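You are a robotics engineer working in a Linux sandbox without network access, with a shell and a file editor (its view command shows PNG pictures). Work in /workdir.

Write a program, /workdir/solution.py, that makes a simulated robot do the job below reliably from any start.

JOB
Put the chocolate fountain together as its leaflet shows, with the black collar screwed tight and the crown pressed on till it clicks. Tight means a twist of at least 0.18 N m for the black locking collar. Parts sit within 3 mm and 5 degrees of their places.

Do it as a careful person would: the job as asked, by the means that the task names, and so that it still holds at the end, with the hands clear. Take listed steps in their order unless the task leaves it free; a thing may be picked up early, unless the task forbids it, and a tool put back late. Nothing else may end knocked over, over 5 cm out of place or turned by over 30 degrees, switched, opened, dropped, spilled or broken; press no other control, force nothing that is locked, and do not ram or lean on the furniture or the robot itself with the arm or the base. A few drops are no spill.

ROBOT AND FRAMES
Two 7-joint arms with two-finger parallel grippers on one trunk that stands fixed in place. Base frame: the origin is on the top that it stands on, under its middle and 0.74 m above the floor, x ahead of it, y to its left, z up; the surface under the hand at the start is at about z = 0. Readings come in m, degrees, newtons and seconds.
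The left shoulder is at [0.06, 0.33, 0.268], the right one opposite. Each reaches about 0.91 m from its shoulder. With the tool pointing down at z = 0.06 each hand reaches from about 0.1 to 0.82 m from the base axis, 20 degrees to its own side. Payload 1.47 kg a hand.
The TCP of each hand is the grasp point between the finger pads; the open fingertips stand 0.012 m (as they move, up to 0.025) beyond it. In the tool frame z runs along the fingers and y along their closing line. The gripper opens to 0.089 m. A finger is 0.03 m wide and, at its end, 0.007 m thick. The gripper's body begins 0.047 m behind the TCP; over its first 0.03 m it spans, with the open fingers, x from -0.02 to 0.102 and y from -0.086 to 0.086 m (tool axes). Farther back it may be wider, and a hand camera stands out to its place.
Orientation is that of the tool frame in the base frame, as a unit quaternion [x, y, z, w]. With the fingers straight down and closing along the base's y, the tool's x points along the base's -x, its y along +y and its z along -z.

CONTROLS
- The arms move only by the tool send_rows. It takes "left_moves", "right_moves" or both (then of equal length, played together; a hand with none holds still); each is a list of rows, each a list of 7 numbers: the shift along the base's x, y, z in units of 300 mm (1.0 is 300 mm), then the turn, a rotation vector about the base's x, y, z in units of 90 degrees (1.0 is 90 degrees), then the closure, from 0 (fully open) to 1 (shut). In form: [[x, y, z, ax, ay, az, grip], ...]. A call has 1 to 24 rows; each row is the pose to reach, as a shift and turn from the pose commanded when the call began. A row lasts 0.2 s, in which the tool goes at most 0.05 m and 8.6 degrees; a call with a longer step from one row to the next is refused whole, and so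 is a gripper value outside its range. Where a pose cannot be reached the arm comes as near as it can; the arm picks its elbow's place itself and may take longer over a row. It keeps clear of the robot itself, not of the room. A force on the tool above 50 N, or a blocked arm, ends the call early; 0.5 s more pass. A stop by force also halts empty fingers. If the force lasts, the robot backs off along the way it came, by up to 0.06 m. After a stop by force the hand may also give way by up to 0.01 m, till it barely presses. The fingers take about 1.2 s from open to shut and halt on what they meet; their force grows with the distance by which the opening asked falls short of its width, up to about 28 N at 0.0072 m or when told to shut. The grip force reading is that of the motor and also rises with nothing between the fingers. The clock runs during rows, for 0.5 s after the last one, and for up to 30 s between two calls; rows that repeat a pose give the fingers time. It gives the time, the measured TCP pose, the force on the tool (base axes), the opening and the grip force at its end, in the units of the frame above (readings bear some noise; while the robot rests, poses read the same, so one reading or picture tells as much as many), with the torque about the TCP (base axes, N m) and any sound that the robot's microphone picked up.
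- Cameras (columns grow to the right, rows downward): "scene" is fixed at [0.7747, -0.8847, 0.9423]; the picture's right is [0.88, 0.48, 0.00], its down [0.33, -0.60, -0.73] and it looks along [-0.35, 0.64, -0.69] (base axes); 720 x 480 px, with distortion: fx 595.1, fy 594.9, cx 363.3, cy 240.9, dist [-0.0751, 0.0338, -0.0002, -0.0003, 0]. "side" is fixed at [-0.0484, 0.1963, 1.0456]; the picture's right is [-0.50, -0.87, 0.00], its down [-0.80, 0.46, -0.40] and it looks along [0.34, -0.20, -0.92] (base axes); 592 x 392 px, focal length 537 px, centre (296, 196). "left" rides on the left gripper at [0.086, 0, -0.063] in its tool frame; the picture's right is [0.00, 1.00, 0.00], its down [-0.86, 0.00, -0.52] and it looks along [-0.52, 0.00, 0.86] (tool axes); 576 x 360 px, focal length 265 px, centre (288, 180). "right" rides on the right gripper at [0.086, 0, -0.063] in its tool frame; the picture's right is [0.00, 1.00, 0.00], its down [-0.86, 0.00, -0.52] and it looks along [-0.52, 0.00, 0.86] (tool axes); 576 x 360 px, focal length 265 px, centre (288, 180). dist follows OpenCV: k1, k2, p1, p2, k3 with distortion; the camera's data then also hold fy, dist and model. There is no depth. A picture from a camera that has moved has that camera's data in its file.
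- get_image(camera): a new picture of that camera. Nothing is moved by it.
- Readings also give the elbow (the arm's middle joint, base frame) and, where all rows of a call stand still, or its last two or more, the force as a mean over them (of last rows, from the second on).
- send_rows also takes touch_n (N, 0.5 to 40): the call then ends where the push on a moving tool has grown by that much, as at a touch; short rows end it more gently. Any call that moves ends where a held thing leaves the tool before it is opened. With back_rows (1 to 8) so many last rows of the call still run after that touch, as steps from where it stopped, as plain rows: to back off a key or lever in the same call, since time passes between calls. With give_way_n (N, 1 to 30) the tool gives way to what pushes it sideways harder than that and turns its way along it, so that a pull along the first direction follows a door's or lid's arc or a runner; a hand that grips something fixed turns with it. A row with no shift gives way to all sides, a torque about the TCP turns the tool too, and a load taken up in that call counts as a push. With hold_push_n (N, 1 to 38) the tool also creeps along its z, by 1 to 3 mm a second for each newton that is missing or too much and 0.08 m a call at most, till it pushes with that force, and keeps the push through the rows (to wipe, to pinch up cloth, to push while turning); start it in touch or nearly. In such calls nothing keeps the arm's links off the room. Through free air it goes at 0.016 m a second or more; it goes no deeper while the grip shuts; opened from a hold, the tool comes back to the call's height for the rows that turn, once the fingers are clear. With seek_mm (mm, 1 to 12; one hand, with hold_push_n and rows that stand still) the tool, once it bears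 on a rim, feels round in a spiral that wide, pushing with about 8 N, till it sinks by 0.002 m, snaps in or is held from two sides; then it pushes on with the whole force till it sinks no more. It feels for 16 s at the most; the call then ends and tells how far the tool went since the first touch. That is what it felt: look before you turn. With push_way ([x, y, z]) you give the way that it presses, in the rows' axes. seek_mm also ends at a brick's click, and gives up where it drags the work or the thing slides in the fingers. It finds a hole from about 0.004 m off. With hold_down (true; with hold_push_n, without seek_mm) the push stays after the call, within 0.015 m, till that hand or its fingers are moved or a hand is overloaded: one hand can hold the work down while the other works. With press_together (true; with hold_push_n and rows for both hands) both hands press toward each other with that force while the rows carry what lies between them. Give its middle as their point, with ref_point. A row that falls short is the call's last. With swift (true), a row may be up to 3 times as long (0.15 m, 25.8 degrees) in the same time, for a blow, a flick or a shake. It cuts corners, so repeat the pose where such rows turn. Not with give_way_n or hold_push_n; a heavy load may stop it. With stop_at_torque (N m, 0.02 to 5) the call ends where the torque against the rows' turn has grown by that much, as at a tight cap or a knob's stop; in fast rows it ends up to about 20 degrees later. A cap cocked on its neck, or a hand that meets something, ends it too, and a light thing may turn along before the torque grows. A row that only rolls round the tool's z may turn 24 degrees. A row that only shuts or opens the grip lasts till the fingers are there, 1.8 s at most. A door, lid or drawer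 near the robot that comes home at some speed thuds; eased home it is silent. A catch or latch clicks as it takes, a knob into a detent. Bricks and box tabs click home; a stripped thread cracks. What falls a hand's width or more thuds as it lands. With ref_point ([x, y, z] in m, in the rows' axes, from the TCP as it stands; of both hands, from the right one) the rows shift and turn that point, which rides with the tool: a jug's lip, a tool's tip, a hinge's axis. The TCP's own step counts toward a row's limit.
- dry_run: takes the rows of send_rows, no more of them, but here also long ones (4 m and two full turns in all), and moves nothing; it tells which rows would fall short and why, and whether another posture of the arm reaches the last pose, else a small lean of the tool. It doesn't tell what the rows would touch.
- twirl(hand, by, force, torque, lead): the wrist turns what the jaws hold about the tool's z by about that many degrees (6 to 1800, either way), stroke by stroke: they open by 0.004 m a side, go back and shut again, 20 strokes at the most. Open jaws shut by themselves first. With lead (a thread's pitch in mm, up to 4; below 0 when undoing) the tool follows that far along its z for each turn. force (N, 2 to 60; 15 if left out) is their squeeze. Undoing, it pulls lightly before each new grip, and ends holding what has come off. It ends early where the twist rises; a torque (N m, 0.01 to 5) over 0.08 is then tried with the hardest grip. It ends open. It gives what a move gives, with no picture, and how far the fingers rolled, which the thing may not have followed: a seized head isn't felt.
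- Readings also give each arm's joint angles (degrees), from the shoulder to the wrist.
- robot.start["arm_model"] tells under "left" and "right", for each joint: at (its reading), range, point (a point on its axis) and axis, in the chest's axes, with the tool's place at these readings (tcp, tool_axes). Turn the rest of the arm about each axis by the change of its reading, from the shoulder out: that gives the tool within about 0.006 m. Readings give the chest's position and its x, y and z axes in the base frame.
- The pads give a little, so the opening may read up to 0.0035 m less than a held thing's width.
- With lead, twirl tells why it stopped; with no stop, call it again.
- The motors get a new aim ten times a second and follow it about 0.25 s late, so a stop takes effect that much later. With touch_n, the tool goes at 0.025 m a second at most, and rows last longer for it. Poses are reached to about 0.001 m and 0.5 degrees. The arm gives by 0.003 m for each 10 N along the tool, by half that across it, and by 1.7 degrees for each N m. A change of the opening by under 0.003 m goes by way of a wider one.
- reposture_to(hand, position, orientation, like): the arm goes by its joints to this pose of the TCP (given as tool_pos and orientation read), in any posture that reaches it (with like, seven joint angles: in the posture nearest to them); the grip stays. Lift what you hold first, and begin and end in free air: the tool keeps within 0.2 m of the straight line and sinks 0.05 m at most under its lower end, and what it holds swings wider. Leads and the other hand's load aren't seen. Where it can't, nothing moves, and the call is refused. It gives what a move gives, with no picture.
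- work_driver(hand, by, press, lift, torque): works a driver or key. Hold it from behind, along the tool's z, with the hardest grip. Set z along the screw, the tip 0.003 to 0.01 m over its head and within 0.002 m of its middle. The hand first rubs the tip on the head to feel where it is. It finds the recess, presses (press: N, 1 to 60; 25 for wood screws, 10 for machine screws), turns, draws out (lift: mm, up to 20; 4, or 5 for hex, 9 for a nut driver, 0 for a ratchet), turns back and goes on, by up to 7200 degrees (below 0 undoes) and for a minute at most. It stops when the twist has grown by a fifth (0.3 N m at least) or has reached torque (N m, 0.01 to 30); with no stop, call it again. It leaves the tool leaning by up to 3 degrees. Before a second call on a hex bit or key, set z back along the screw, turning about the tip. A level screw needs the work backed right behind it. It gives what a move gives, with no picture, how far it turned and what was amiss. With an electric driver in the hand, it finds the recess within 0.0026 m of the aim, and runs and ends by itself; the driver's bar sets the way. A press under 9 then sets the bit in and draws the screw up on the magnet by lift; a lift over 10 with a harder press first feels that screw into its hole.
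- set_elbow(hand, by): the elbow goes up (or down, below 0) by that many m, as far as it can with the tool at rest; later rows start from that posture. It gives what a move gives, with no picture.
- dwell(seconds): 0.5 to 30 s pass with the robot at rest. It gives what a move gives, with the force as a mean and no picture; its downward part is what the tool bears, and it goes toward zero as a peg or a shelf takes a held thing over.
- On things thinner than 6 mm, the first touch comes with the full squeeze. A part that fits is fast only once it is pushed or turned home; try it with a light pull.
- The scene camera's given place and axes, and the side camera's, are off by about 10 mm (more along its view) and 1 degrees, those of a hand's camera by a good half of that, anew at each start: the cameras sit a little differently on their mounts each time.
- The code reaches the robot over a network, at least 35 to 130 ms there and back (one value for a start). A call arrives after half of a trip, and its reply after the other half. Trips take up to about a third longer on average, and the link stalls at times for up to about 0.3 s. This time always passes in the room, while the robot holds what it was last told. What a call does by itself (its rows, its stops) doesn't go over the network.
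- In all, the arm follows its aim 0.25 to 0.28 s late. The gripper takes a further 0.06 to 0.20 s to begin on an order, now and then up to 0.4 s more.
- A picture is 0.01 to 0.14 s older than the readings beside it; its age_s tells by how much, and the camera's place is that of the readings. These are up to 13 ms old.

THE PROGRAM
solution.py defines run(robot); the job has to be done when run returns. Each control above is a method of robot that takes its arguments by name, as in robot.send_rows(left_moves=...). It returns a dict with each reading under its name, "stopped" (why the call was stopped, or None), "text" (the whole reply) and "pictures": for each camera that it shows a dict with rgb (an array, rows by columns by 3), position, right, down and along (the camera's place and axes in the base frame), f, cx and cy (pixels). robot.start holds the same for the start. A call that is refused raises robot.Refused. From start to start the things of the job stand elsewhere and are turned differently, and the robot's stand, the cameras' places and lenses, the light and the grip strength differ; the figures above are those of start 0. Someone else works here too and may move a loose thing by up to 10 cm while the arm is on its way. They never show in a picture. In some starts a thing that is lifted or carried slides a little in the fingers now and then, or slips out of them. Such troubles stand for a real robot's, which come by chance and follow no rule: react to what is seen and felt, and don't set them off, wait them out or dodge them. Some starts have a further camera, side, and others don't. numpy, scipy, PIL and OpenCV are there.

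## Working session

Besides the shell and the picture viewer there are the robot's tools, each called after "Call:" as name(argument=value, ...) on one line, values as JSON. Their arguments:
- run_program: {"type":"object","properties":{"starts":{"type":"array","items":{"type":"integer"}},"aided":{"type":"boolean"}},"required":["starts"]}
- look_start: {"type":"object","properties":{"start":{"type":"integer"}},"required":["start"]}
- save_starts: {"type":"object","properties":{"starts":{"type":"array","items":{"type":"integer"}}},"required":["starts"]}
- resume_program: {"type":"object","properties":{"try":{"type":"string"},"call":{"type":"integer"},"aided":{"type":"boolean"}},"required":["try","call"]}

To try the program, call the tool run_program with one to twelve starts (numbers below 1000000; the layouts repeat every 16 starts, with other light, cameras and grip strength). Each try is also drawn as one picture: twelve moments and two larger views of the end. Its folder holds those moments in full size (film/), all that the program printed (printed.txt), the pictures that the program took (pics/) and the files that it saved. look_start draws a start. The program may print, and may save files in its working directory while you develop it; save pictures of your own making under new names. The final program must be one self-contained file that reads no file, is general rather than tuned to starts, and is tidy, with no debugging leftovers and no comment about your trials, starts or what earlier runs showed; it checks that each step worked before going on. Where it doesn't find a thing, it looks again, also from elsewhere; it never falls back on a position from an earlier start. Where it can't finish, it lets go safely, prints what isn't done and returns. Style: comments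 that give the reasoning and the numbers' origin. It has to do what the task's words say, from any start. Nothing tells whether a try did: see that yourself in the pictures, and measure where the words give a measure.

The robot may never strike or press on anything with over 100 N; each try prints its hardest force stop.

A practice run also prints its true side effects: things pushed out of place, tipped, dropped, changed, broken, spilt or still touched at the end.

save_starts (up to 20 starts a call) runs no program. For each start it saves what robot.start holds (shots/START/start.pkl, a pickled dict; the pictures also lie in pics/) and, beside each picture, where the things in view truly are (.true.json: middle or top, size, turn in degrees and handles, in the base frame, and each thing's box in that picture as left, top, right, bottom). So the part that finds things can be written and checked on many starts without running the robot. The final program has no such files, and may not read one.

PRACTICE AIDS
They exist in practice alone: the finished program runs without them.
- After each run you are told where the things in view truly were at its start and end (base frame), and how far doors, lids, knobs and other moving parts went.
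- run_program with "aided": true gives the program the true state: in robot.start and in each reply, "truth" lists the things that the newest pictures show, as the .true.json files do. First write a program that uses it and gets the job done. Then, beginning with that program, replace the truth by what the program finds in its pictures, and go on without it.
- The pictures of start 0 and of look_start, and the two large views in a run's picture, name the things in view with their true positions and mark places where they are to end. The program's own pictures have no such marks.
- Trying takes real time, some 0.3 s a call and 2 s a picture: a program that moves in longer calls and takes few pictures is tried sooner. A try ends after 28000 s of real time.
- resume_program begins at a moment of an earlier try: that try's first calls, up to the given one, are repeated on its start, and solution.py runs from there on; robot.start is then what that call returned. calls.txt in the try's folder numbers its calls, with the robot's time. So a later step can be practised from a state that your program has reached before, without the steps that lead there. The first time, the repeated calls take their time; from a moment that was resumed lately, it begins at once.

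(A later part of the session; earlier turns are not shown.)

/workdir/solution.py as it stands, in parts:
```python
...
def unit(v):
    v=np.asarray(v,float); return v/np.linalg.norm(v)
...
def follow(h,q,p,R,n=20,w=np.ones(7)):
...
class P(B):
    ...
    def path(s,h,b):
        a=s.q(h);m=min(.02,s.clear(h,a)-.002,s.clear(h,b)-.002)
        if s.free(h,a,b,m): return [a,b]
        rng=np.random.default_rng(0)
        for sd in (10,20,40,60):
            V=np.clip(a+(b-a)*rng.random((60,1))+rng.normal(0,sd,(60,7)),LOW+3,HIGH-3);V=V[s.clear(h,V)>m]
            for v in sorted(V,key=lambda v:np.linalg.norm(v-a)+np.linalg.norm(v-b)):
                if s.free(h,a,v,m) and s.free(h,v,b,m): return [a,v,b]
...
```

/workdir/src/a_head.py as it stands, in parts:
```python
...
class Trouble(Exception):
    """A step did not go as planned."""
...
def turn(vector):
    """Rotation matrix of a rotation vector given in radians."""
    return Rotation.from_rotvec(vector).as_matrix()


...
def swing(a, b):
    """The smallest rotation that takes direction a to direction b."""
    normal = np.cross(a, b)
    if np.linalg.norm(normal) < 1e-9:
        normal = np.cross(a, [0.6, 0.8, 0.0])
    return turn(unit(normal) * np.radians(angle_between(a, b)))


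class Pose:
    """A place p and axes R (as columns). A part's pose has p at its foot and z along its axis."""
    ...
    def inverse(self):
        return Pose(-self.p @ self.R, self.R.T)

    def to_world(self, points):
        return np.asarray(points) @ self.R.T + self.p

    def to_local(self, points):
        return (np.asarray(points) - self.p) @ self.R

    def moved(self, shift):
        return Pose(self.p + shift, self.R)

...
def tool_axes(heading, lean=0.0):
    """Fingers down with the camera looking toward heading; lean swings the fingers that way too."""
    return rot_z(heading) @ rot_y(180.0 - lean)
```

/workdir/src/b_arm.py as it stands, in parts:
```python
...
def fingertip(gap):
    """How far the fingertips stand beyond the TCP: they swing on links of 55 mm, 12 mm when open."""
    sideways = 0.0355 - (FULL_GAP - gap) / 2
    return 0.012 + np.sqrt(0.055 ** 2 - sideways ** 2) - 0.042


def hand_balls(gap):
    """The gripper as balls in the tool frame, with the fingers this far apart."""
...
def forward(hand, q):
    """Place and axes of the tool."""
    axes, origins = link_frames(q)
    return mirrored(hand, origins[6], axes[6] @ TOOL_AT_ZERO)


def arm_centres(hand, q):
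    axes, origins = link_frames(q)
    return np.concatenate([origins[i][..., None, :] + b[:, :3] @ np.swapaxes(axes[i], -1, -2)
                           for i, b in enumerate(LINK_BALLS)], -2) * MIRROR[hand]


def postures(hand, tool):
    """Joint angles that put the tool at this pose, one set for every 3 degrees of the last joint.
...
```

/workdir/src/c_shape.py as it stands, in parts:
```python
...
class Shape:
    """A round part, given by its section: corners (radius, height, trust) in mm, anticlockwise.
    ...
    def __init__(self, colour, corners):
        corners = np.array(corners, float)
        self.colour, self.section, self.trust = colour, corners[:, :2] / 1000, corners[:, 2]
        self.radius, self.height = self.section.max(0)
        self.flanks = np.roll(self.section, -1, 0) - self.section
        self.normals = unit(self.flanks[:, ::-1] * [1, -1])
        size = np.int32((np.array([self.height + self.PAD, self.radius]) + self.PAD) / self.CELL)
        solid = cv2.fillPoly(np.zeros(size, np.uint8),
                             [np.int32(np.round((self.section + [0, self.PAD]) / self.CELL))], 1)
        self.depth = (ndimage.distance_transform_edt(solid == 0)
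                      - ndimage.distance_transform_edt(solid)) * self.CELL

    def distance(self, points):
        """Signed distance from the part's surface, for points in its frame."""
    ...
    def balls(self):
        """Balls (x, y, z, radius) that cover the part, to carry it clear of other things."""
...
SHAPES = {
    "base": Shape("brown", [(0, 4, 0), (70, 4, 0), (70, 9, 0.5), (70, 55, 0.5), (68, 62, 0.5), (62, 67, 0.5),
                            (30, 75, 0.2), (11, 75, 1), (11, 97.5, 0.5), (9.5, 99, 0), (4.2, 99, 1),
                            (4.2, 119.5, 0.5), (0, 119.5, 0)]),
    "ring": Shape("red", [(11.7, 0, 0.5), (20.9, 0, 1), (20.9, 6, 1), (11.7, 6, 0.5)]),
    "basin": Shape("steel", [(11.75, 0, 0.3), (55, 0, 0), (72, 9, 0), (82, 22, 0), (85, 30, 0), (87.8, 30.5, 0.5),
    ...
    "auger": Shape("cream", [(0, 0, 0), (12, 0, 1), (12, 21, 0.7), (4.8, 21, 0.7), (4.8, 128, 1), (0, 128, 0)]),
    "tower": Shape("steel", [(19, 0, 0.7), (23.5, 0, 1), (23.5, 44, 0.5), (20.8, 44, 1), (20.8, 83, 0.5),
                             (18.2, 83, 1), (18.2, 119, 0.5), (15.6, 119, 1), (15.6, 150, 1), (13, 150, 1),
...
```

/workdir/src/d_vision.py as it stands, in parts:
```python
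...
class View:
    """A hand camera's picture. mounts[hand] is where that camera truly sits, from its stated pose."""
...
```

View /workdir/dev/v.png

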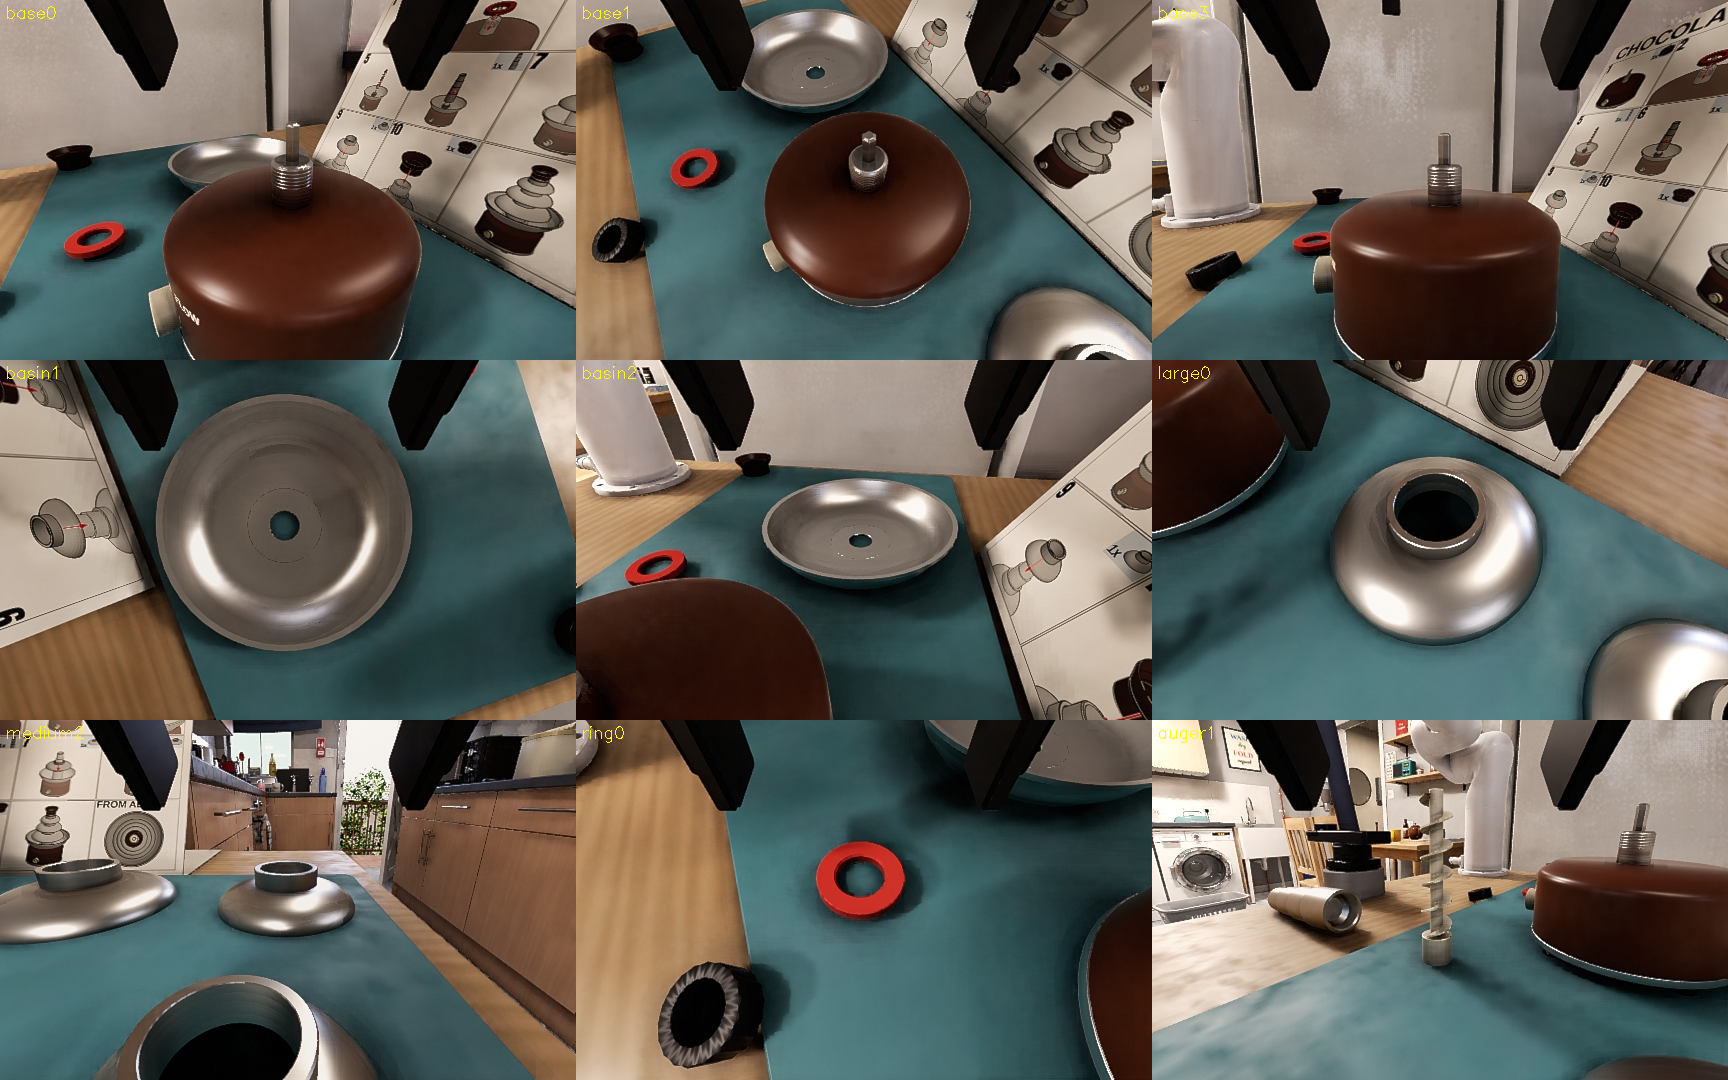

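```bash
cd /workdir && cat > src/e_room.py <<'EOF'


# ------------------------------------------------------------------------------------- the room

BOARD_HALF, BOARD_TOP = np.array([0.165, 0.4]), 0.009
# From the board's middle: the fridge stands 0.5 m to the left, the leaflet's foot 0.17 m ahead.
FRIDGE_SIDE, LEAFLET_FOOT = 0.5, 0.17
# The camera mast between the arms, and the arms' feet, as capsules (from, to, radius).
STAND = [((0, 0, -0.05), (0, 0, 0.03), 0.052), ((0.02, 0, 0.07), (-0.09, 0, 0.07), 0.037),
         ((-0.01, 0, 0.07), (-0.2, 0, 0.8), 0.028)]
FEET = [((0.06, y, -0.05), (0.06, y, top), radius) for y in (-0.33, 0.33) for top, radius in ((0.17, 0.052), (-0.02, 0.072))]
LINK_PADDING = 0.012  # the links' shells are known less well than the hand


def capsule_distance(points, capsules):
    distances = []
    for a, b, radius in capsules:
        way = np.subtract(b, a)
        along = np.clip((points - a) @ way / (way @ way), 0, 1)
        distances.append(np.linalg.norm(points - a - along[..., None] * way, axis=-1) - radius)
    return np.min(distances, 0)


def box_distance(beyond):
    """Signed distance from a box, given how far points lie beyond each pair of its faces."""
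    return np.linalg.norm(np.maximum(beyond, 0), axis=-1) + np.minimum(beyond.max(-1), 0)


class Room:
    """The board's middle and the poses of the parts that are not in a hand."""

    def __init__(self, board):
        self.board, self.parts = np.array(board, float), {}

    def floor(self, points):
        """Height of the board or the table under these points."""
        return BOARD_TOP * (np.abs(points[..., :2] - self.board) < BOARD_HALF).all(-1)

    def distances(self, points, skip=()):
        """From each point to each obstacle in turn (first axis)."""
        x, y, z = np.moveaxis(points - [*self.board, 0], -1, 0)
        board = box_distance(np.stack([np.abs(x) - BOARD_HALF[0], np.abs(y) - BOARD_HALF[1], z - BOARD_TOP], -1))
        # The leaflet leans back by 22 degrees; it is 0.42 wide, 0.265 high and up to 0.03 off the middle.
        leaflet = box_distance(np.stack([0.375 * z - 0.927 * (x - LEAFLET_FOOT), np.abs(y) - 0.24, z - 0.27], -1))
        found = [np.minimum(z, board), FRIDGE_SIDE - y, leaflet, capsule_distance(points, STAND),
                 np.minimum(0.42 - x, points[..., 0] + 0.3)]  # cupboards ahead, chairs behind
        return found + [SHAPES["auger's sweep" if name == "auger" else name].distance(pose.to_local(points))
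                        for name, pose in self.parts.items() if name not in skip]


class Arm:
    """One arm: its readings, what it holds, and moves that keep clear of the room."""
    TRAVEL_MARGIN = 0.02

    def __init__(self, link, hand, room):
        self.link, self.hand, self.room, self.other = link, hand, room, None
        self.grip, self.held, self.in_hand = 0.0, None, None
        self.biases = []

    def reading(self, name):
        return np.array(self.link.reply[self.hand + "_" + name])

    @property
    def q(self):
        return self.reading("joint angles")

    @property
    def gap(self):
        return float(self.reading("finger_gap"))

    @property
    def read_tool(self):
        return Pose(self.reading("tool_pos"), Rotation.from_quat(self.reading("orientation")).as_matrix())

    @property
    def tool(self):
        """The tool's pose as the camera's data give it; the plain reading is off by a steady mm."""
        bias = np.mean(self.biases, 0) if self.biases else np.zeros(6)
        return Pose(self.read_tool.p + bias[:3], turn(bias[3:]) @ self.read_tool.R)

    def load_balls(self, gap=None):
        """The hand and what it holds, in the tool frame."""
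        rows = hand_balls(self.gap if gap is None else gap)
        if self.held:
            cover = SHAPES[self.held].cover
            rows = np.vstack([rows, np.c_[self.in_hand.to_world(cover[:, :3]), cover[:, 3]]])
        return rows

    def link_balls(self):
        return np.c_[arm_centres(self.hand, self.q), LINK_RADII]

    def all_balls(self):
        load = self.load_balls()
        return np.vstack([self.link_balls(), np.c_[self.tool.to_world(load[:, :3]), load[:, 3]]])

    # ------------------------------------------------------------------------------- clearance

    def from_other(self, centres, radii):
        """The least distance of these balls from the other arm, less the 2 cm that the robot keeps itself."""
        other = self.other.all_balls()
        squared = (centres ** 2).sum(-1)[..., None] + (other[:, :3] ** 2).sum(1) - 2 * centres @ other[:, :3].T
        return ((np.sqrt(np.abs(squared)) - other[:, 3]).min(-1) - radii).min(-1) - 0.02

    def load_clearance(self, p, R, load, skip=()):
        """For tool poses (any leading shape), the room that the hand has to each obstacle (first axis)."""
        centres = p[..., None, :] + load[:, :3] @ np.swapaxes(R, -1, -2)
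        distances = self.room.distances(centres, skip) + [capsule_distance(centres, FEET)]
        return np.array([(d - load[:, 3]).min(-1) for d in distances] + [self.from_other(centres, load[:, 3])])

    def link_clearance(self, q):
        """The same for the links, at postures q."""
        centres, radii = arm_centres(self.hand, q), LINK_RADII + LINK_PADDING
        feet = np.where(LINK_OF_BALL > 2, capsule_distance(centres, FEET), 1)
        distances = [(d - radii).min(-1) for d in self.room.distances(centres) + [feet]]
        near, far = LINK_OF_BALL <= 1, LINK_OF_BALL == 5
        ends = np.concatenate([centres[..., far, :], forward(self.hand, q)[0][..., None, :]], -2)
        own = np.linalg.norm(ends[..., None, :] - centres[..., None, near, :], axis=-1).min((-1, -2)) - 0.11
        return np.array(distances + [own, self.from_other(centres, radii)])

    def clearance(self, q, load):
        return np.concatenate([self.link_clearance(q), self.load_clearance(*forward(self.hand, q), load)])

    # -------------------------------------------------------------------------------- planning

    def choices(self, tool, start=None):
        """(cost, posture) for this pose, best first: little motion, roomy, and far from any limit."""
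        q = postures(self.hand, tool)
        if not len(q):
            return []
        room = self.link_clearance(q).min(0)
        slack = np.minimum(q - JOINT_LOW, JOINT_HIGH - q).min(1)
        cost = (0.5 * np.linalg.norm((q - (self.q if start is None else start)) * [1, 1, 1, 1, 0.7, 0.7, 0.4], axis=1)
                + 4000 * np.maximum(0.03 - room, 0) + 5 * np.maximum(15 - slack, 0)
                + 2 * np.maximum(np.abs(q[:, 2]) - 70, 0) + 2 * np.maximum(np.abs(q[:, 4]) - 100, 0)
                + 4 * np.maximum(25 - np.abs(q[:, 5]), 0))
        return [(cost[i], q[i]) for i in np.argsort(cost)[:12:3] if room[i] > 0]

    def lead_in(self, q, tools):
        """From posture q straight through these poses: the last posture, or None if that cannot be done."""
        for tool in tools:
            way = follow(self.hand, q, tool)
            if way is None or self.link_clearance(way).min() < 0:
                return None
            q = way[-1]
        return q

    def route(self, goal):
        """Postures from here to the goal, between which the joints can turn evenly; None if there are none."""
        start, load = self.q, self.load_balls()
        # Where an end lies nearer to an obstacle than the margin, the way must only come no nearer.
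        least = np.minimum(self.clearance(np.array([start, goal]), load).min(1) - 0.002, self.TRAVEL_MARGIN)[:, None]

        def free(a, b):
            way = np.linspace(a, b, int(np.abs(a - b).max() / 3) + 2)
            return all((self.clearance(part, load) >= least).all() for part in (way[2::5], way) if len(part))

        if free(start, goal):
            return [start, goal]
        chance = np.random.default_rng(0)
        from_start, to_goal = [], []
        for spread in (8, 15, 25, 40, 60):
            stops = start + (goal - start) * chance.random((60, 1)) + chance.normal(0, spread, (60, 7))
            stops = np.clip(stops, JOINT_LOW + 3, JOINT_HIGH - 3)
            stops = stops[(self.clearance(stops, load) >= least).all(0)]
            for stop in sorted(stops, key=lambda s: np.linalg.norm(s - start) + np.linalg.norm(s - goal))[:16]:
                first, last = free(start, stop), free(stop, goal)
                if first and last:
                    return [start, stop, goal]
                from_start += [stop] * first
                to_goal += [stop] * last
        for a, b in sorted(itertools.product(from_start, to_goal), key=lambda ab: np.linalg.norm(ab[0] - ab[1]))[:60]:
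            if free(a, b):
                return [start, a, b, goal]
        return None

    # ---------------------------------------------------------------------------------- moving

    def travel(self, goal):
        """Go by the joints, in legs of 50 degrees so that the robot keeps to the planned way."""
        route = self.route(goal)
        if route is None:
            raise Trouble("the %s arm finds no free way" % self.hand)
        for a, b in zip(route, route[1:]):
            for q in np.linspace(a, b, int(np.abs(a - b).max() / 50) + 2)[1:]:
                p, R = forward(self.hand, q)
                reply = self.link.call("reposture_to", hand=self.hand, position=p.tolist(), like=q.tolist(),
                                       orientation=Rotation.from_matrix(R).as_quat().tolist())
                if reply["stopped"]:
                    raise Trouble("the %s arm was stopped on its way: %s" % (self.hand, reply["stopped"]))

    def rows(self, rows, **options):
        """Play rows of (shift, rotation vector in radians); returns why they were stopped, if they were."""
        rows = [[*np.asarray(shift) / 0.3, *np.asarray(twist) / (np.pi / 2), self.grip] for shift, twist in rows]
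        return self.link.call("send_rows", **{self.hand + "_moves": np.array(rows).tolist()}, **options)["stopped"]

    def move(self, tool, step=0.025, **options):
        """Go straight to this pose, by at most step and 6 degrees a row, easing in and out."""
        shift, twist = tool.p - self.tool.p, Rotation.from_matrix(tool.R @ self.tool.R.T).as_rotvec()
        count = int(max(np.linalg.norm(shift) / step, np.linalg.norm(twist) / 0.105))
        shares = np.cumsum([0.5] + [1.0] * count + [0.5]) / (count + 1)
        done = 0.0
        for first in range(0, len(shares), 24):
            part = shares[first:first + 24]
            stopped = self.rows([(shift * (s - done), twist * (s - done)) for s in part], **options)
            if stopped:
                return stopped
            done = part[-1]
        return None

    def shift(self, shift, **options):
        return self.move(self.tool.moved(shift), **options)

    def set_gap(self, gap):
        self.grip = float(np.clip(1 - gap / FULL_GAP, 0, 1))
        self.rows([(np.zeros(3), np.zeros(3))] * 2)


class Link:
    """The robot's controls, with the newest readings kept."""

    def __init__(self, robot):
        self.robot, self.reply = robot, robot.start

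    def call(self, control, **arguments):
        try:
            reply = getattr(self.robot, control)(**arguments)
        except self.robot.Refused as refusal:
            raise Trouble("%s was refused: %s" % (control, refusal)) from None
        if "left_tool_pos" in reply:
            self.reply = reply
        return reply
EOF
python3 - <<'EOF'
import re
s=open('/workdir/src/c_shape.py').read()
s=s.replace("""                      - ndimage.distance_transform_edt(solid)) * self.CELL
""","""                      - ndimage.distance_transform_edt(solid)) * self.CELL
        self.cover = self.balls()
""")
s=s.replace("""    "tower": Shape(""","""    "auger's sweep": Shape("cream", [(0, 0, 0), (12, 0, 0), (12, 128, 0), (0, 128, 0)]),
    "tower": Shape(""")
open('/workdir/src/c_shape.py','w').write(s)
EOF
cat > dev/x0.py <<'EOF'

# ---- exploration helpers
import pickle, time
np.set_printoptions(precision=2, suppress=True, linewidth=170)
NAMES={'black locking collar':'collar','brown crown cup':'crown','chocolate fountain base':'base','cream auger':'auger','large steel tier':'large tier','medium steel tier':'medium tier','small steel tier':'small tier','red sealing ring':'ring','steel chocolate basin':'basin','stepped steel tower':'tower','teal fountain board':'board','chocolate fountain leaflet':'leaflet'}
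def things(t):
    t=t['things'] if isinstance(t,dict) else t
    return {NAMES.get(x['name'],x['name']):x for x in t}
PARK={'left':np.array([20,-5,5,70,0,100,-150.]),'right':np.array([0,-25,0,100,0,100,-150.])}
class X:
    def __init__(s,robot,board=(.375,.002)):
        s.link=Link(robot);s.room=Room(board);s.arms={h:Arm(s.link,h,s.room) for h in HANDS}
        for h in HANDS:
            a=s.arms[h];a.other=s.arms[OTHER[h]]
            if a.gap<.085: a.grip=1. if a.reading('grasp_force')>15 else 1-a.gap/FULL_GAP
        s.mounts={'right':Pose(np.array([-0.15,-9.68,2.2])/1000,turn(np.array([3,-8.5,5.8])/1000)),'left':Pose(np.array([-5.67,2.77,-7.56])/1000,turn(np.array([-1.56,-2.98,1.55])/1000))}
        s.T={}
    def pic(s,a,name=None):
        r=s.link.call('get_image',camera=a.hand);p=r['pictures'][a.hand]
        v=View(p,a.hand,a.gap,[],s.mounts)
        a.biases.append(np.r_[v.tool.p-a.read_tool.p,Rotation.from_matrix(v.tool.R@a.read_tool.R.T).as_rotvec()])
        if r.get('truth'): s.T.update(things(r['truth']))
        if name:
            pickle.dump(dict(pic=p,truth=r.get('truth'),last={k:v for k,v in s.link.reply.items() if k!='pictures'}),open(name+'.pkl','wb'))
            cv2.imwrite(name+'.png',p['rgb'][:,:,::-1])
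        return v
    def tr(s,*names):
        for n in names:
            t=s.T.get(n)
            if t: print('   truth',n,t['centre'],'yaw',t['yaw'],'tilt',t['tilt'],t['foot_top_z'])
    def show(s,a,tag=''):
        r=s.link.reply
        print(tag,'t=%.1f'%r['clock'],a.hand,a.tool.p*1000,'z',a.tool.axis,'F',a.reading('wrist_force'),'T',a.reading('wrist_torque'),'gap',a.gap,'gf',a.reading('grasp_force'),'q',np.round(a.q),'stop',r['stopped'],{k:v for k,v in r.items() if not k.startswith(('left_','right_','chest')) and k not in('pictures','text','truth','clock','stopped')},flush=True)
    def best(s,a,cands,skip=(),gap=None):
        """cands: list of chains [critical, ..., hover]; returns chain and hover posture"""
        load=a.load_balls(gap);L=[]
        for i,ch in enumerate(cands):
            c=a.load_clearance(np.array([t.p for t in ch]),np.array([t.R for t in ch]),load,skip).min()
            if c<-0.001: continue
            L+=[(cost,i,q) for cost,q in a.choices(ch[0])]
        for cost,i,q in sorted(L,key=lambda t:t[0])[:40]:
            q1=a.lead_in(q,cands[i][1:])
            if q1 is not None and a.route(q1) is not None: return cands[i],q1
        raise Trouble('no plan (%d)'%len(L))
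    def look(s,a,target,d,el,azs,name=None):
        c=[]
        for az in azs:
            R=tool_axes(az,90-el-31.15);al=(R@CAMERA_MOUNT.R)[:,2]
            c.append([Pose(np.array(target)-al*d-R@CAMERA_MOUNT.p,R)])
        try: ch,q=s.best(a,c)
        except Trouble as e: print('no look',name);return
        a.travel(q);return s.pic(a,name)
def tooldown(p,heading,lean=0): return Pose(p,tool_axes(heading,lean))
def setup0(x):
    x.room.parts.update({'base':Pose((.385,.002,.009)),'ring':Pose((.27,.127,.016)),'basin':Pose((.43,.202,.009)),'large tier':Pose((.45,-.173,.009)),'medium tier':Pose((.445,-.326,.009)),'auger':Pose((.275,-.108,.009)),'small tier':Pose((.3,-.313,.009)),'crown':Pose((.231,.368,.009)),'collar':Pose((.195,.092,.005))})
    ax=unit([-1,0,-.07]);x.room.parts['tower']=Pose(np.array([.075,-.118,.021])-ax*.075,swing(UP,ax))
EOF
cat > dev/x1.py <<'EOF'
def run(robot):
    x=X(robot);setup0(x);R,L=x.arms['right'],x.arms['left'];P=x.room.parts
    x.pic(R);x.pic(L)
    L.travel(PARK['left']);x.show(L)
    AX=np.array([.385,.002,0])
    for i,az in enumerate((20,80,140)): x.look(R,AX+UP*.1,.16,50,[az,az+10,az-10],'boss%d'%i)
    a=R
    g=P['ring'].p+UP*(.0012+fingertip(.042))
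    ch,q=x.best(a,[[tooldown(g,h),tooldown(g+UP*.07,h)] for h in range(0,360,15)],skip=['ring'],gap=.06)
    a.travel(q);a.set_gap(.06);x.pic(a,'ring_hover');x.tr('ring');a.move(ch[0],touch_n=5);x.show(a,'at ring');x.pic(a,'ring_at')
    a.set_gap(0);x.show(a,'closed');x.pic(a,'ring_closed')
    a.held,a.in_hand='ring',a.tool.inverse()*P.pop('ring');print('in hand',a.in_hand.p*1000)
    a.shift(UP*.07);x.show(a,'lifted');x.pic(a,'ring_lift');x.tr('ring')
    g=AX+UP*(.084+.0012+fingertip(.042))
    ch,q=x.best(a,[[tooldown(g,h),tooldown(g+UP*.07,h)] for h in range(0,360,15)],skip=['base'])
    a.travel(q);a.move(ch[0].moved(UP*.03));x.show(a,'over');x.pic(a,'ring_over');x.tr('ring','base')
    a.move(ch[0].moved(-UP*.003),step=.003,touch_n=4);x.show(a,'down');print(x.link.reply['text']);x.pic(a,'ring_down');x.tr('ring','base')
    a.set_gap(.06);a.held=None;P['ring']=Pose(AX+UP*.084);a.shift(UP*.08);x.pic(a,'ring_done');x.tr('ring','base')
    # basin side views from low
    for i,az in enumerate((0,-30)): x.look(L,P['basin'].p+[0,0,.05],.22,8,[az,az+10,az-10],'basinside%d'%i)
    L.travel(PARK['left'])
EOF
cat > dev/mk.sh <<'EOF'
#!/bin/bash
# mk.sh letters files...
cd /workdir; L=$1; shift
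(for ((i=0;i<${#L};i++)); do cat src/${L:$i:1}_*.py; done; cat "$@" </dev/null) > solution.py
python3 -c "import solution"
EOF
chmod +x dev/mk.sh; dev/mk.sh abcde dev/x0.py dev/x1.py
cat > dev/fake.py <<'EOF'
# kinematic stand-in for the robot, to catch plain bugs before a real try
import sys,pickle,numpy as np,time
sys.path.insert(0,'/workdir')
import solution as S
from scipy.spatial.transform import Rotation as Ro
class Fake:
    class Refused(Exception): pass
    def __init__(s,n):
        s.start=pickle.load(open('/workdir/shots/%d/start.pkl'%n,'rb'));s.r=dict(s.start);s.r['stopped']=None;s.r['text']='';s.n=0
    def setq(s,h,q):
        p,R=S.forward(h,q);s.r=dict(s.r);s.r[h+'_joint angles']=list(q);s.r[h+'_tool_pos']=list(p);s.r[h+'_orientation']=list(Ro.from_matrix(R).as_quat());s.n+=1;return s.r
    def reposture_to(s,hand,position,orientation,like): return s.setq(hand,np.array(like))
    def send_rows(s,**k):
        for h in S.HANDS:
            if h+'_moves' in k:
                row=np.array(k[h+'_moves'][-1]);q=np.array(s.r[h+'_joint angles']);p,R=S.forward(h,q)
                w=S.follow(h,q,S.Pose(p+row[:3]*.3,S.turn(row[3:6]*np.pi/2)@R));assert w is not None
                s.setq(h,w[-1]);s.r[h+'_finger_gap']=max((1-row[6])*.089,0.03)
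        return s.r
    def get_image(s,camera):
        p=dict(s.start['pictures'][camera])
        if camera in S.HANDS:
            c=S.Pose(*S.forward(camera,np.array(s.r[camera+'_joint angles'])))*S.CAMERA_MOUNT
            p.update(position=c.p,right=c.R[:,0],down=c.R[:,1],along=c.R[:,2])
        return {'pictures':{camera:p}}
    def twirl(s,**k): return s.r
    def dwell(s,**k): return s.r
if __name__=='__main__':
    import os;os.makedirs('/tmp/fk',exist_ok=True);os.chdir('/tmp/fk')
    t=time.time();f=Fake(int(sys.argv[1]) if len(sys.argv)>1 else 0);S.run(f);print('calls',f.n,'time',time.time()-t)
EOF
python3 dev/fake.py
```

```text
 t=0.0 left [459.46 141.75 559.82] z [ 0.24 -0.1  -0.97] F [-0.6 -0.4 -0.1] T [0.02 0.01 0.01] gap 0.0886 gf 0.0 q [  20.   -5.    5.   70.    0.  100. -150.] stop None {'arm_model': {'left': {'at': [62.73, -13.25, -33.45, 119.45, -7.64, 71.8, -147.6], 'range': [[-175.0, 175.0], [-116.0, 118.0], [-175.0, 175.0], [-3.0, 181.0], [-175.0, 175.0], [-95.0, 178.0], [-175.0, 175.0]], 'point': [[0.06, 0.33, 0.0], [0.06, 0.33, 0.0], [0.0292, 0.3897, 0.2852], [0.0745, 0.365, 0.2953], [0.375, 0.1866, 0.2614], [0.375, 0.1866, 0.2614], [0.4392, 0.1459, 0.1644]], 'axis': [[0.0, 0.0, -1.0], [0.8889, 0.4582, 0.0], [0.105, -0.2037, -0.9734], [0.4958, 0.8592, -0.1263], [-0.8023, 0.5089, 0.3121], [0.5356, 0.8445, 0.0], [-0.0003, 0.0001, 1.0]], 'slides': [False, False, False, False, False, False, False], 'tcp': [0.4393, 0.1459, 0.0146], 'tool_axes': [[-1.0, -0.0002, -0.0003], [-0.0002, 1.0, -0.0001], [0.0003, -0.0001, -1.0]]}, 'right': {'at': [63.36, -32.46, -24.55, 118.59, -12.9, 91.43, -138.05], 'range': [[-175.0, 175.0], [-116.0, 118.0], [-175.0, 175.0], [-3.0, 181.0], [-175.0, 175.0], [-95.0, 178.0], [-175.0, 175.0]], 'point': [[0.06, -0.33, 0.0],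 [0.06, -0.33, 0.0], [-0.0105, -0.4705, 0.2473], [0.0271, -0.4443, 0.2729], [0.2919, -0.2295, 0.3569], [0.2919, -0.2295, 0.3569], [0.3484, -0.1787, 0.2599]], 'axis': [[0.0, 0.0, 1.0], [-0.8938, 0.4485, 0.0], [-0.2407, -0.4797, 0.8438], [-0.6558, 0.7213, 0.223], [0.7435, 0.6683, 0.0248], [-0.6685, 0.7437, -0.0003], [0.0001, -0.0003, -1.0]], 'slides': [False, False, False, False, False, False, False], 'tcp': [0.3484, -0.1788, 0.1101], 'tool_axes': [[-1.0, 0.0, -0.0001], [0.0, 1.0, -0.0003], [0.0001, -0.0003, -1.0]]}}}
at ring t=0.0 right [270.   127.    40.87] z [-0. -0. -1.] F [ 0.4  0.6 -0.6] T [ 0.02  0.01 -0.01] gap 0.06 gf 0.2 q [104.  30. -40. 120.  29.  41.  75.] stop None {'arm_model': {'left': {'at': [62.73, -13.25, -33.45, 119.45, -7.64, 71.8, -147.6], 'range': [[-175.0, 175.0], [-116.0, 118.0], [-175.0, 175.0], [-3.0, 181.0], [-175.0, 175.0], [-95.0, 178.0], [-175.0, 175.0]], 'point': [[0.06, 0.33, 0.0], [0.06, 0.33, 0.0], [0.0292, 0.3897, 0.2852], [0.0745, 0.365, 0.2953], [0.375, 0.1866, 0.2614], [0.375, 0.1866, 0.2614], [0.4392, 0.1459, 0.1644]], 'axis': [[0.0, 0.0, -1.0], [0.8889, 0.4582, 0.0], [0.105, -0.2037, -0.9734], [0.4958, 0.8592, -0.1263], [-0.8023, 0.5089, 0.3121], [0.5356, 0.8445, 0.0], [-0.0003, 0.0001, 1.0]], 'slides': [False, False, False, False, False, False, False], 'tcp': [0.4393, 0.1459, 0.0146], 'tool_axes': [[-1.0, -0.0002, -0.0003], [-0.0002, 1.0, -0.0001], [0.0003, -0.0001, -1.0]]}, 'right': {'at': [63.36, -32.46, -24.55, 118.59, -12.9, 91.43, -138.05], 'range': [[-175.0, 175.0], [-116.0, 118.0], [-175.0, 175.0], [-3.0, 181.0], [-175.0, 175.0], [-95.0, 178.0], [-175.0, 175.0]], 'point': [[0.06, -0.33, 0.0], [0.06, -0.33, 0.0], [-0.0105, -0.4705, 0.2473], [0.0271, -0.4443, 0.2729], [0.2919, -0.2295, 0.3569], [0.2919, -0.2295, 0.3569], [0.3484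, -0.1787, 0.2599]], 'axis': [[0.0, 0.0, 1.0], [-0.8938, 0.4485, 0.0], [-0.2407, -0.4797, 0.8438], [-0.6558, 0.7213, 0.223], [0.7435, 0.6683, 0.0248], [-0.6685, 0.7437, -0.0003], [0.0001, -0.0003, -1.0]], 'slides': [False, False, False, False, False, False, False], 'tcp': [0.3484, -0.1788, 0.1101], 'tool_axes': [[-1.0, 0.0, -0.0001], [0.0, 1.0, -0.0003], [0.0001, -0.0003, -1.0]]}}}
closed t=0.0 right [270.   127.    40.87] z [-0. -0. -1.] F [ 0.4  0.6 -0.6] T [ 0.02  0.01 -0.01] gap 0.03 gf 0.2 q [104.  30. -40. 120.  29.  41.  75.] stop None {'arm_model': {'left': {'at': [62.73, -13.25, -33.45, 119.45, -7.64, 71.8, -147.6], 'range': [[-175.0, 175.0], [-116.0, 118.0], [-175.0, 175.0], [-3.0, 181.0], [-175.0, 175.0], [-95.0, 178.0], [-175.0, 175.0]], 'point': [[0.06, 0.33, 0.0], [0.06, 0.33, 0.0], [0.0292, 0.3897, 0.2852], [0.0745, 0.365, 0.2953], [0.375, 0.1866, 0.2614], [0.375, 0.1866, 0.2614], [0.4392, 0.1459, 0.1644]], 'axis': [[0.0, 0.0, -1.0], [0.8889, 0.4582, 0.0], [0.105, -0.2037, -0.9734], [0.4958, 0.8592, -0.1263], [-0.8023, 0.5089, 0.3121], [0.5356, 0.8445, 0.0], [-0.0003, 0.0001, 1.0]], 'slides': [False, False, False, False, False, False, False], 'tcp': [0.4393, 0.1459, 0.0146], 'tool_axes': [[-1.0, -0.0002, -0.0003], [-0.0002, 1.0, -0.0001], [0.0003, -0.0001, -1.0]]}, 'right': {'at': [63.36, -32.46, -24.55, 118.59, -12.9, 91.43, -138.05], 'range': [[-175.0, 175.0], [-116.0, 118.0], [-175.0, 175.0], [-3.0, 181.0], [-175.0, 175.0], [-95.0, 178.0], [-175.0, 175.0]], 'point': [[0.06, -0.33, 0.0], [0.06, -0.33, 0.0], [-0.0105, -0.4705, 0.2473], [0.0271, -0.4443, 0.2729], [0.2919, -0.2295, 0.3569], [0.2919, -0.2295, 0.3569], [0.3484, -0.1787, 0.2599]], 'axis': [[0.0, 0.0, 1.0], [-0.8938, 0.4485, 0.0], [-0.2407, -0.4797, 0.8438], [-0.6558, 0.7213, 0.223], [0.7435, 0.6683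, 0.0248], [-0.6685, 0.7437, -0.0003], [0.0001, -0.0003, -1.0]], 'slides': [False, False, False, False, False, False, False], 'tcp': [0.3484, -0.1788, 0.1101], 'tool_axes': [[-1.0, 0.0, -0.0001], [0.0, 1.0, -0.0003], [0.0001, -0.0003, -1.0]]}}}
in hand [-0.    0.01 24.87]
lifted t=0.0 right [270.01 127.   110.87] z [-0. -0. -1.] F [ 0.4  0.6 -0.6] T [ 0.02  0.01 -0.01] gap 0.03 gf 0.2 q [109.  21. -47. 118.  21.  49.  81.] stop None {'arm_model': {'left': {'at': [62.73, -13.25, -33.45, 119.45, -7.64, 71.8, -147.6], 'range': [[-175.0, 175.0], [-116.0, 118.0], [-175.0, 175.0], [-3.0, 181.0], [-175.0, 175.0], [-95.0, 178.0], [-175.0, 175.0]], 'point': [[0.06, 0.33, 0.0], [0.06, 0.33, 0.0], [0.0292, 0.3897, 0.2852], [0.0745, 0.365, 0.2953], [0.375, 0.1866, 0.2614], [0.375, 0.1866, 0.2614], [0.4392, 0.1459, 0.1644]], 'axis': [[0.0, 0.0, -1.0], [0.8889, 0.4582, 0.0], [0.105, -0.2037, -0.9734], [0.4958, 0.8592, -0.1263], [-0.8023, 0.5089, 0.3121], [0.5356, 0.8445, 0.0], [-0.0003, 0.0001, 1.0]], 'slides': [False, False, False, False, False, False, False], 'tcp': [0.4393, 0.1459, 0.0146], 'tool_axes': [[-1.0, -0.0002, -0.0003], [-0.0002, 1.0, -0.0001], [0.0003, -0.0001, -1.0]]}, 'right': {'at': [63.36, -32.46, -24.55, 118.59, -12.9, 91.43, -138.05], 'range': [[-175.0, 175.0], [-116.0, 118.0], [-175.0, 175.0], [-3.0, 181.0], [-175.0, 175.0], [-95.0, 178.0], [-175.0, 175.0]], 'point': [[0.06, -0.33, 0.0], [0.06, -0.33, 0.0], [-0.0105, -0.4705, 0.2473], [0.0271, -0.4443, 0.2729], [0.2919, -0.2295, 0.3569], [0.2919, -0.2295, 0.3569], [0.3484, -0.1787, 0.2599]], 'axis': [[0.0, 0.0, 1.0], [-0.8938, 0.4485, 0.0], [-0.2407, -0.4797, 0.8438], [-0.6558, 0.7213, 0.223], [0.7435, 0.6683, 0.0248], [-0.6685, 0.7437, -0.0003], [0.0001, -0.0003, -1.0]], 'slides': [False, False, False, False, False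, False, False], 'tcp': [0.3484, -0.1788, 0.1101], 'tool_axes': [[-1.0, 0.0, -0.0001], [0.0, 1.0, -0.0003], [0.0001, -0.0003, -1.0]]}}}
over t=0.0 right [385.     2.   138.87] z [-0.  0. -1.] F [ 0.4  0.6 -0.6] T [ 0.02  0.01 -0.01] gap 0.03 gf 0.2 q [103.  10. -58. 126.  12.  49.  82.] stop None {'arm_model': {'left': {'at': [62.73, -13.25, -33.45, 119.45, -7.64, 71.8, -147.6], 'range': [[-175.0, 175.0], [-116.0, 118.0], [-175.0, 175.0], [-3.0, 181.0], [-175.0, 175.0], [-95.0, 178.0], [-175.0, 175.0]], 'point': [[0.06, 0.33, 0.0], [0.06, 0.33, 0.0], [0.0292, 0.3897, 0.2852], [0.0745, 0.365, 0.2953], [0.375, 0.1866, 0.2614], [0.375, 0.1866, 0.2614], [0.4392, 0.1459, 0.1644]], 'axis': [[0.0, 0.0, -1.0], [0.8889, 0.4582, 0.0], [0.105, -0.2037, -0.9734], [0.4958, 0.8592, -0.1263], [-0.8023, 0.5089, 0.3121], [0.5356, 0.8445, 0.0], [-0.0003, 0.0001, 1.0]], 'slides': [False, False, False, False, False, False, False], 'tcp': [0.4393, 0.1459, 0.0146], 'tool_axes': [[-1.0, -0.0002, -0.0003], [-0.0002, 1.0, -0.0001], [0.0003, -0.0001, -1.0]]}, 'right': {'at': [63.36, -32.46, -24.55, 118.59, -12.9, 91.43, -138.05], 'range': [[-175.0, 175.0], [-116.0, 118.0], [-175.0, 175.0], [-3.0, 181.0], [-175.0, 175.0], [-95.0, 178.0], [-175.0, 175.0]], 'point': [[0.06, -0.33, 0.0], [0.06, -0.33, 0.0], [-0.0105, -0.4705, 0.2473], [0.0271, -0.4443, 0.2729], [0.2919, -0.2295, 0.3569], [0.2919, -0.2295, 0.3569], [0.3484, -0.1787, 0.2599]], 'axis': [[0.0, 0.0, 1.0], [-0.8938, 0.4485, 0.0], [-0.2407, -0.4797, 0.8438], [-0.6558, 0.7213, 0.223], [0.7435, 0.6683, 0.0248], [-0.6685, 0.7437, -0.0003], [0.0001, -0.0003, -1.0]], 'slides': [False, False, False, False, False, False, False], 'tcp': [0.3484, -0.1788, 0.1101], 'tool_axes': [[-1.0, 0.0, -0.0001], [0.0, 1.0, -0.0003], [0.0001, -0.0003, -1.0]]}}}
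down t=0.0 right [385.     2.   105.87] z [-0.  0. -1.] F [ 0.4  0.6 -0.6] T [ 0.02  0.01 -0.01] gap 0.03 gf 0.2 q [ 99.  16. -55. 127.  18.  45.  77.] stop None {'arm_model': {'left': {'at': [62.73, -13.25, -33.45, 119.45, -7.64, 71.8, -147.6], 'range': [[-175.0, 175.0], [-116.0, 118.0], [-175.0, 175.0], [-3.0, 181.0], [-175.0, 175.0], [-95.0, 178.0], [-175.0, 175.0]], 'point': [[0.06, 0.33, 0.0], [0.06, 0.33, 0.0], [0.0292, 0.3897, 0.2852], [0.0745, 0.365, 0.2953], [0.375, 0.1866, 0.2614], [0.375, 0.1866, 0.2614], [0.4392, 0.1459, 0.1644]], 'axis': [[0.0, 0.0, -1.0], [0.8889, 0.4582, 0.0], [0.105, -0.2037, -0.9734], [0.4958, 0.8592, -0.1263], [-0.8023, 0.5089, 0.3121], [0.5356, 0.8445, 0.0], [-0.0003, 0.0001, 1.0]], 'slides': [False, False, False, False, False, False, False], 'tcp': [0.4393, 0.1459, 0.0146], 'tool_axes': [[-1.0, -0.0002, -0.0003], [-0.0002, 1.0, -0.0001], [0.0003, -0.0001, -1.0]]}, 'right': {'at': [63.36, -32.46, -24.55, 118.59, -12.9, 91.43, -138.05], 'range': [[-175.0, 175.0], [-116.0, 118.0], [-175.0, 175.0], [-3.0, 181.0], [-175.0, 175.0], [-95.0, 178.0], [-175.0, 175.0]], 'point': [[0.06, -0.33, 0.0], [0.06, -0.33, 0.0], [-0.0105, -0.4705, 0.2473], [0.0271, -0.4443, 0.2729], [0.2919, -0.2295, 0.3569], [0.2919, -0.2295, 0.3569], [0.3484, -0.1787, 0.2599]], 'axis': [[0.0, 0.0, 1.0], [-0.8938, 0.4485, 0.0], [-0.2407, -0.4797, 0.8438], [-0.6558, 0.7213, 0.223], [0.7435, 0.6683, 0.0248], [-0.6685, 0.7437, -0.0003], [0.0001, -0.0003, -1.0]], 'slides': [False, False, False, False, False, False, False], 'tcp': [0.3484, -0.1788, 0.1101], 'tool_axes': [[-1.0, 0.0, -0.0001], [0.0, 1.0, -0.0003], [0.0001, -0.0003, -1.0]]}}}

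no look basinside1Traceback (most recent call last):
  File "/workdir/dev/fake.py", line 30, in <module>
    t=time.time();f=Fake(int(sys.argv[1]) if len(sys.argv)>1 else 0);S.run(f);print('calls',f.n,'time',time.time()-t)
                                                                     ~~~~~^^^
  File "/workdir/solution.py", line 838, in run
    L.travel(PARK['left'])
    ~~~~~~~~^^^^^^^^^^^^^^
  File "/workdir/solution.py", line 712, in travel
    raise Trouble("the %s arm finds no free way" % self.hand)
solution.Trouble: the left arm finds no free way
```

```bash
cd /workdir && python3 - <<'EOF'
s=open('src/e_room.py').read()
a=s.index("        def free(a, b):");b=s.index("    # ---------------------------------------------------------------------------------- moving")
s=s[:a]+'''        def advance(a, b):
            """The farthest posture on the way from a to b that is free."""
            way = np.linspace(a, b, int(np.abs(a - b).max() / 2.5) + 2)
            for first in range(1, len(way), 12):
                blocked = (self.clearance(way[first:first + 12], load) < least).any(0)
                if blocked.any():
                    return way[max(first + blocked.argmax() - 2, 0)]
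            return b

        # Two trees of free ways grow from the ends toward random postures until they meet.
        trees, chance = ([[start]], [[goal]]), np.random.default_rng(0)
        for attempt in range(300):
            aim = start + (goal - start) * chance.random() + chance.normal(0, min(10 + attempt, 50), 7)
            aim = np.clip(aim, JOINT_LOW + 3, JOINT_HIGH - 3) if attempt else goal
            met = []
            for tree in trees[::(-1) ** attempt]:
                branch = min(tree, key=lambda way: np.linalg.norm(way[-1] - aim))
                aim = advance(branch[-1], aim)
                met.append(branch + [aim])
                tree += [met[-1]] * bool(np.abs(aim - branch[-1]).max() > 3)
            if np.allclose(met[0][-1], met[1][-1]):
                out, back = met[::(-1) ** attempt]
                stops, route = out[1:] + back[-2::-1], [start]
                while stops:
                    last = max([0] + [i for i, stop in enumerate(stops) if advance(route[-1], stop) is stop])
                    route, stops = route + [stops[last]], stops[last + 1:]
                return route
        return None

'''+s[b:]
open('src/e_room.py','w').write(s)
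s=open('dev/x0.py').read()
s=s.replace("('pictures','text','truth','clock','stopped')","('pictures','text','truth','clock','stopped','arm_model')")
open('dev/x0.py','w').write(s)
EOF
dev/mk.sh abcde dev/x0.py dev/x1.py; python3 dev/fake.py | cut -c1-200
```

```text
 t=0.0 left [459.46 141.75 559.82] z [ 0.24 -0.1  -0.97] F [-0.6 -0.4 -0.1] T [0.02 0.01 0.01] gap 0.0886 gf 0.0 q [  20.   -5.    5.   70.    0.  100. -150.] stop None {}
at ring t=0.0 right [270.   127.    40.87] z [-0. -0. -1.] F [ 0.4  0.6 -0.6] T [ 0.02  0.01 -0.01] gap 0.06 gf 0.2 q [104.  30. -40. 120.  29.  41.  75.] stop None {}
closed t=0.0 right [270.   127.    40.87] z [-0. -0. -1.] F [ 0.4  0.6 -0.6] T [ 0.02  0.01 -0.01] gap 0.03 gf 0.2 q [104.  30. -40. 120.  29.  41.  75.] stop None {}
in hand [-0.    0.01 24.87]
lifted t=0.0 right [270.01 127.   110.87] z [-0. -0. -1.] F [ 0.4  0.6 -0.6] T [ 0.02  0.01 -0.01] gap 0.03 gf 0.2 q [109.  21. -47. 118.  21.  49.  81.] stop None {}
over t=0.0 right [385.     2.   138.87] z [-0.  0. -1.] F [ 0.4  0.6 -0.6] T [ 0.02  0.01 -0.01] gap 0.03 gf 0.2 q [103.  10. -58. 126.  12.  49.  82.] stop None {}
down t=0.0 right [385.     2.   105.87] z [-0.  0. -1.] F [ 0.4  0.6 -0.6] T [ 0.02  0.01 -0.01] gap 0.03 gf 0.2 q [ 99.  16. -55. 127.  18.  45.  77.] stop None {}

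no look basinside1
calls 38 time 8.189518690109253
```

Call:
run_program(starts=[0], aided=true)

```text
start 0: the program crashed; ended at 78 s after 47 calls; force stops 0; side effects: none; picture: runs/006_start0/film.png
truly, at the start (base frame, m): red sealing ring middle [0.27, 0.127, 0.019], turned -90.0 degrees; steel chocolate basin middle [0.43, 0.202, 0.026], turned -90.0 degrees; cream auger middle [0.275, -0.108, 0.073], turned -90.0 degrees; stepped steel tower middle [0.075, -0.118, 0.021], turned 91.0 degrees; large steel tier middle [0.45, -0.173, 0.025], turned -90.0 degrees; medium steel tier middle [0.445, -0.326, 0.024], turned -90.0 degrees; small steel tier middle [0.3, -0.313, 0.023], turned -90.0 degrees; black locking collar middle [0.195, 0.092, 0.012], turned 161.0 degrees; brown crown cup middle [0.231, 0.368, 0.021], turned -109.0 degrees; chocolate fountain base middle [0.38, 0.002, 0.069], turned -90.0 degrees; chocolate fountain leaflet middle [0.644, 0.002, 0.133], turned -90.0 degrees; teal fountain board middle [0.375, 0.002, 0.011], turned -90.0 degrees
truly, at the end (base frame, m): red sealing ring middle [0.384, 0.002, 0.087], turned -105.0 degrees; steel chocolate basin middle [0.43, 0.202, 0.026], turned -90.0 degrees; cream auger middle [0.275, -0.108, 0.073], turned -90.0 degrees; stepped steel tower middle [0.075, -0.118, 0.021], turned 91.0 degrees; large steel tier middle [0.45, -0.173, 0.025], turned -90.0 degrees; medium steel tier middle [0.445, -0.326, 0.024], turned -90.0 degrees; small steel tier middle [0.3, -0.313, 0.023], turned -90.0 degrees; black locking collar middle [0.195, 0.092, 0.012], turned 161.0 degrees; brown crown cup middle [0.231, 0.368, 0.021], turned -109.0 degrees; chocolate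 fountain base middle [0.38, 0.002, 0.069], turned -90.0 degrees; teal fountain board middle [0.375, 0.002, 0.011], turned -90.0 degrees; chocolate fountain leaflet middle [0.644, 0.002, 0.133], turned -90.0 degrees; white baking board middle [0.205, 0.002, -0.184], turned -90.0 degrees
14, 0.121]
   truth base [0.38, 0.002, 0.069] yaw -90.0 tilt 0 [0.009, 0.129]
down t=36.5 right [384.77   1.77 109.03] z [-0. -0. -1.] F [-0.8 -0.6  0.3] T [0. 0. 0.] gap 0.0403 gf 26.7 q [ 80.  10. -35. 128.   8.  44.  70.] stop stopped in row 13 (right hand): the force on the tool changed by as much as was asked; the commanded pose now lies on the row's line, as far along as the tool got {"right joints allow a turn about the tool's z of": [140.0, -250.0], 'stopped in row 13 (right hand)': "the force on the tool changed by as much as was asked; the commanded pose now lies on the row's line, as far along as the tool got"}
clock: 36.5
left_tool_pos: [0.4596, 0.1415, 0.5608]
left_orientation: [-0.043, 0.991, -0.055, 0.117]
left_wrist_force: [0.1, 0.6, -0.8]
left_wrist_torque: [-0.04, 0.01, -0.02]
left_finger_gap: 0.0886
left_grasp_force: 0.2
left_joint angles: [21.3, -4.8, 3.9, 69.7, -0.3, 100.3, -149.9]
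left_elbow: [0.0844, 0.3149, 0.5614]
right_tool_pos: [0.3843, 0.002, 0.1088]
right_orientation: [0.965, -0.262, 0.0, 0.0]
right_wrist_force: [-0.8, -0.6, 0.3]
right_wrist_torque: [0.0, 0.0, 0.0]
right_finger_gap: 0.0403
right_grasp_force: 26.7
right_joint angles: [80.0, 10.5, -34.9, 127.6, 8.5, 44.1, 69.8]
right_elbow: [0.1085, -0.2404, 0.5504]
right joints allow a turn about the tool's z of: [140.0, -250.0]
chest position: [-0.0, 0.0, 0.268]
chest axes: [[1.0, 0.0, 0.0], [0.0, 1.0, 0.0], [0.0, 0.0, 1.0]]
stopped in row 13 (right hand): the force on the tool changed by as much as was asked; the commanded pose now lies on the row's line, as far along as the tool got
   truth ring [0.384, 0.002, 0.088] yaw -105.0 tilt 1 [0.084, 0.091]
   truth base [0.38, 0.002, 0.069] yaw -90.0 tilt 0 [0.009, 0.129]
   truth ring [0.384, 0.002, 0.087] yaw -105.0 tilt 0 [0.084, 0.09]
   truth base [0.38, 0.002, 0.069] yaw -90.0 tilt 0 [0.009, 0.129]
no look basinside1
Traceback (most recent call last):
  File "solution.py", line 844, in run
    L.travel(PARK['left'])
    ~~~~~~~~^^^^^^^^^^^^^^
  File "solution.py", line 725, in travel
    raise Trouble("the %s arm was stopped on its way: %s" % (self.hand, reply["stopped"]))
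<run_path>.Trouble: the left arm was stopped on its way: stopped (left hand): the arm was blocked; the commanded pose is now the measured one
```

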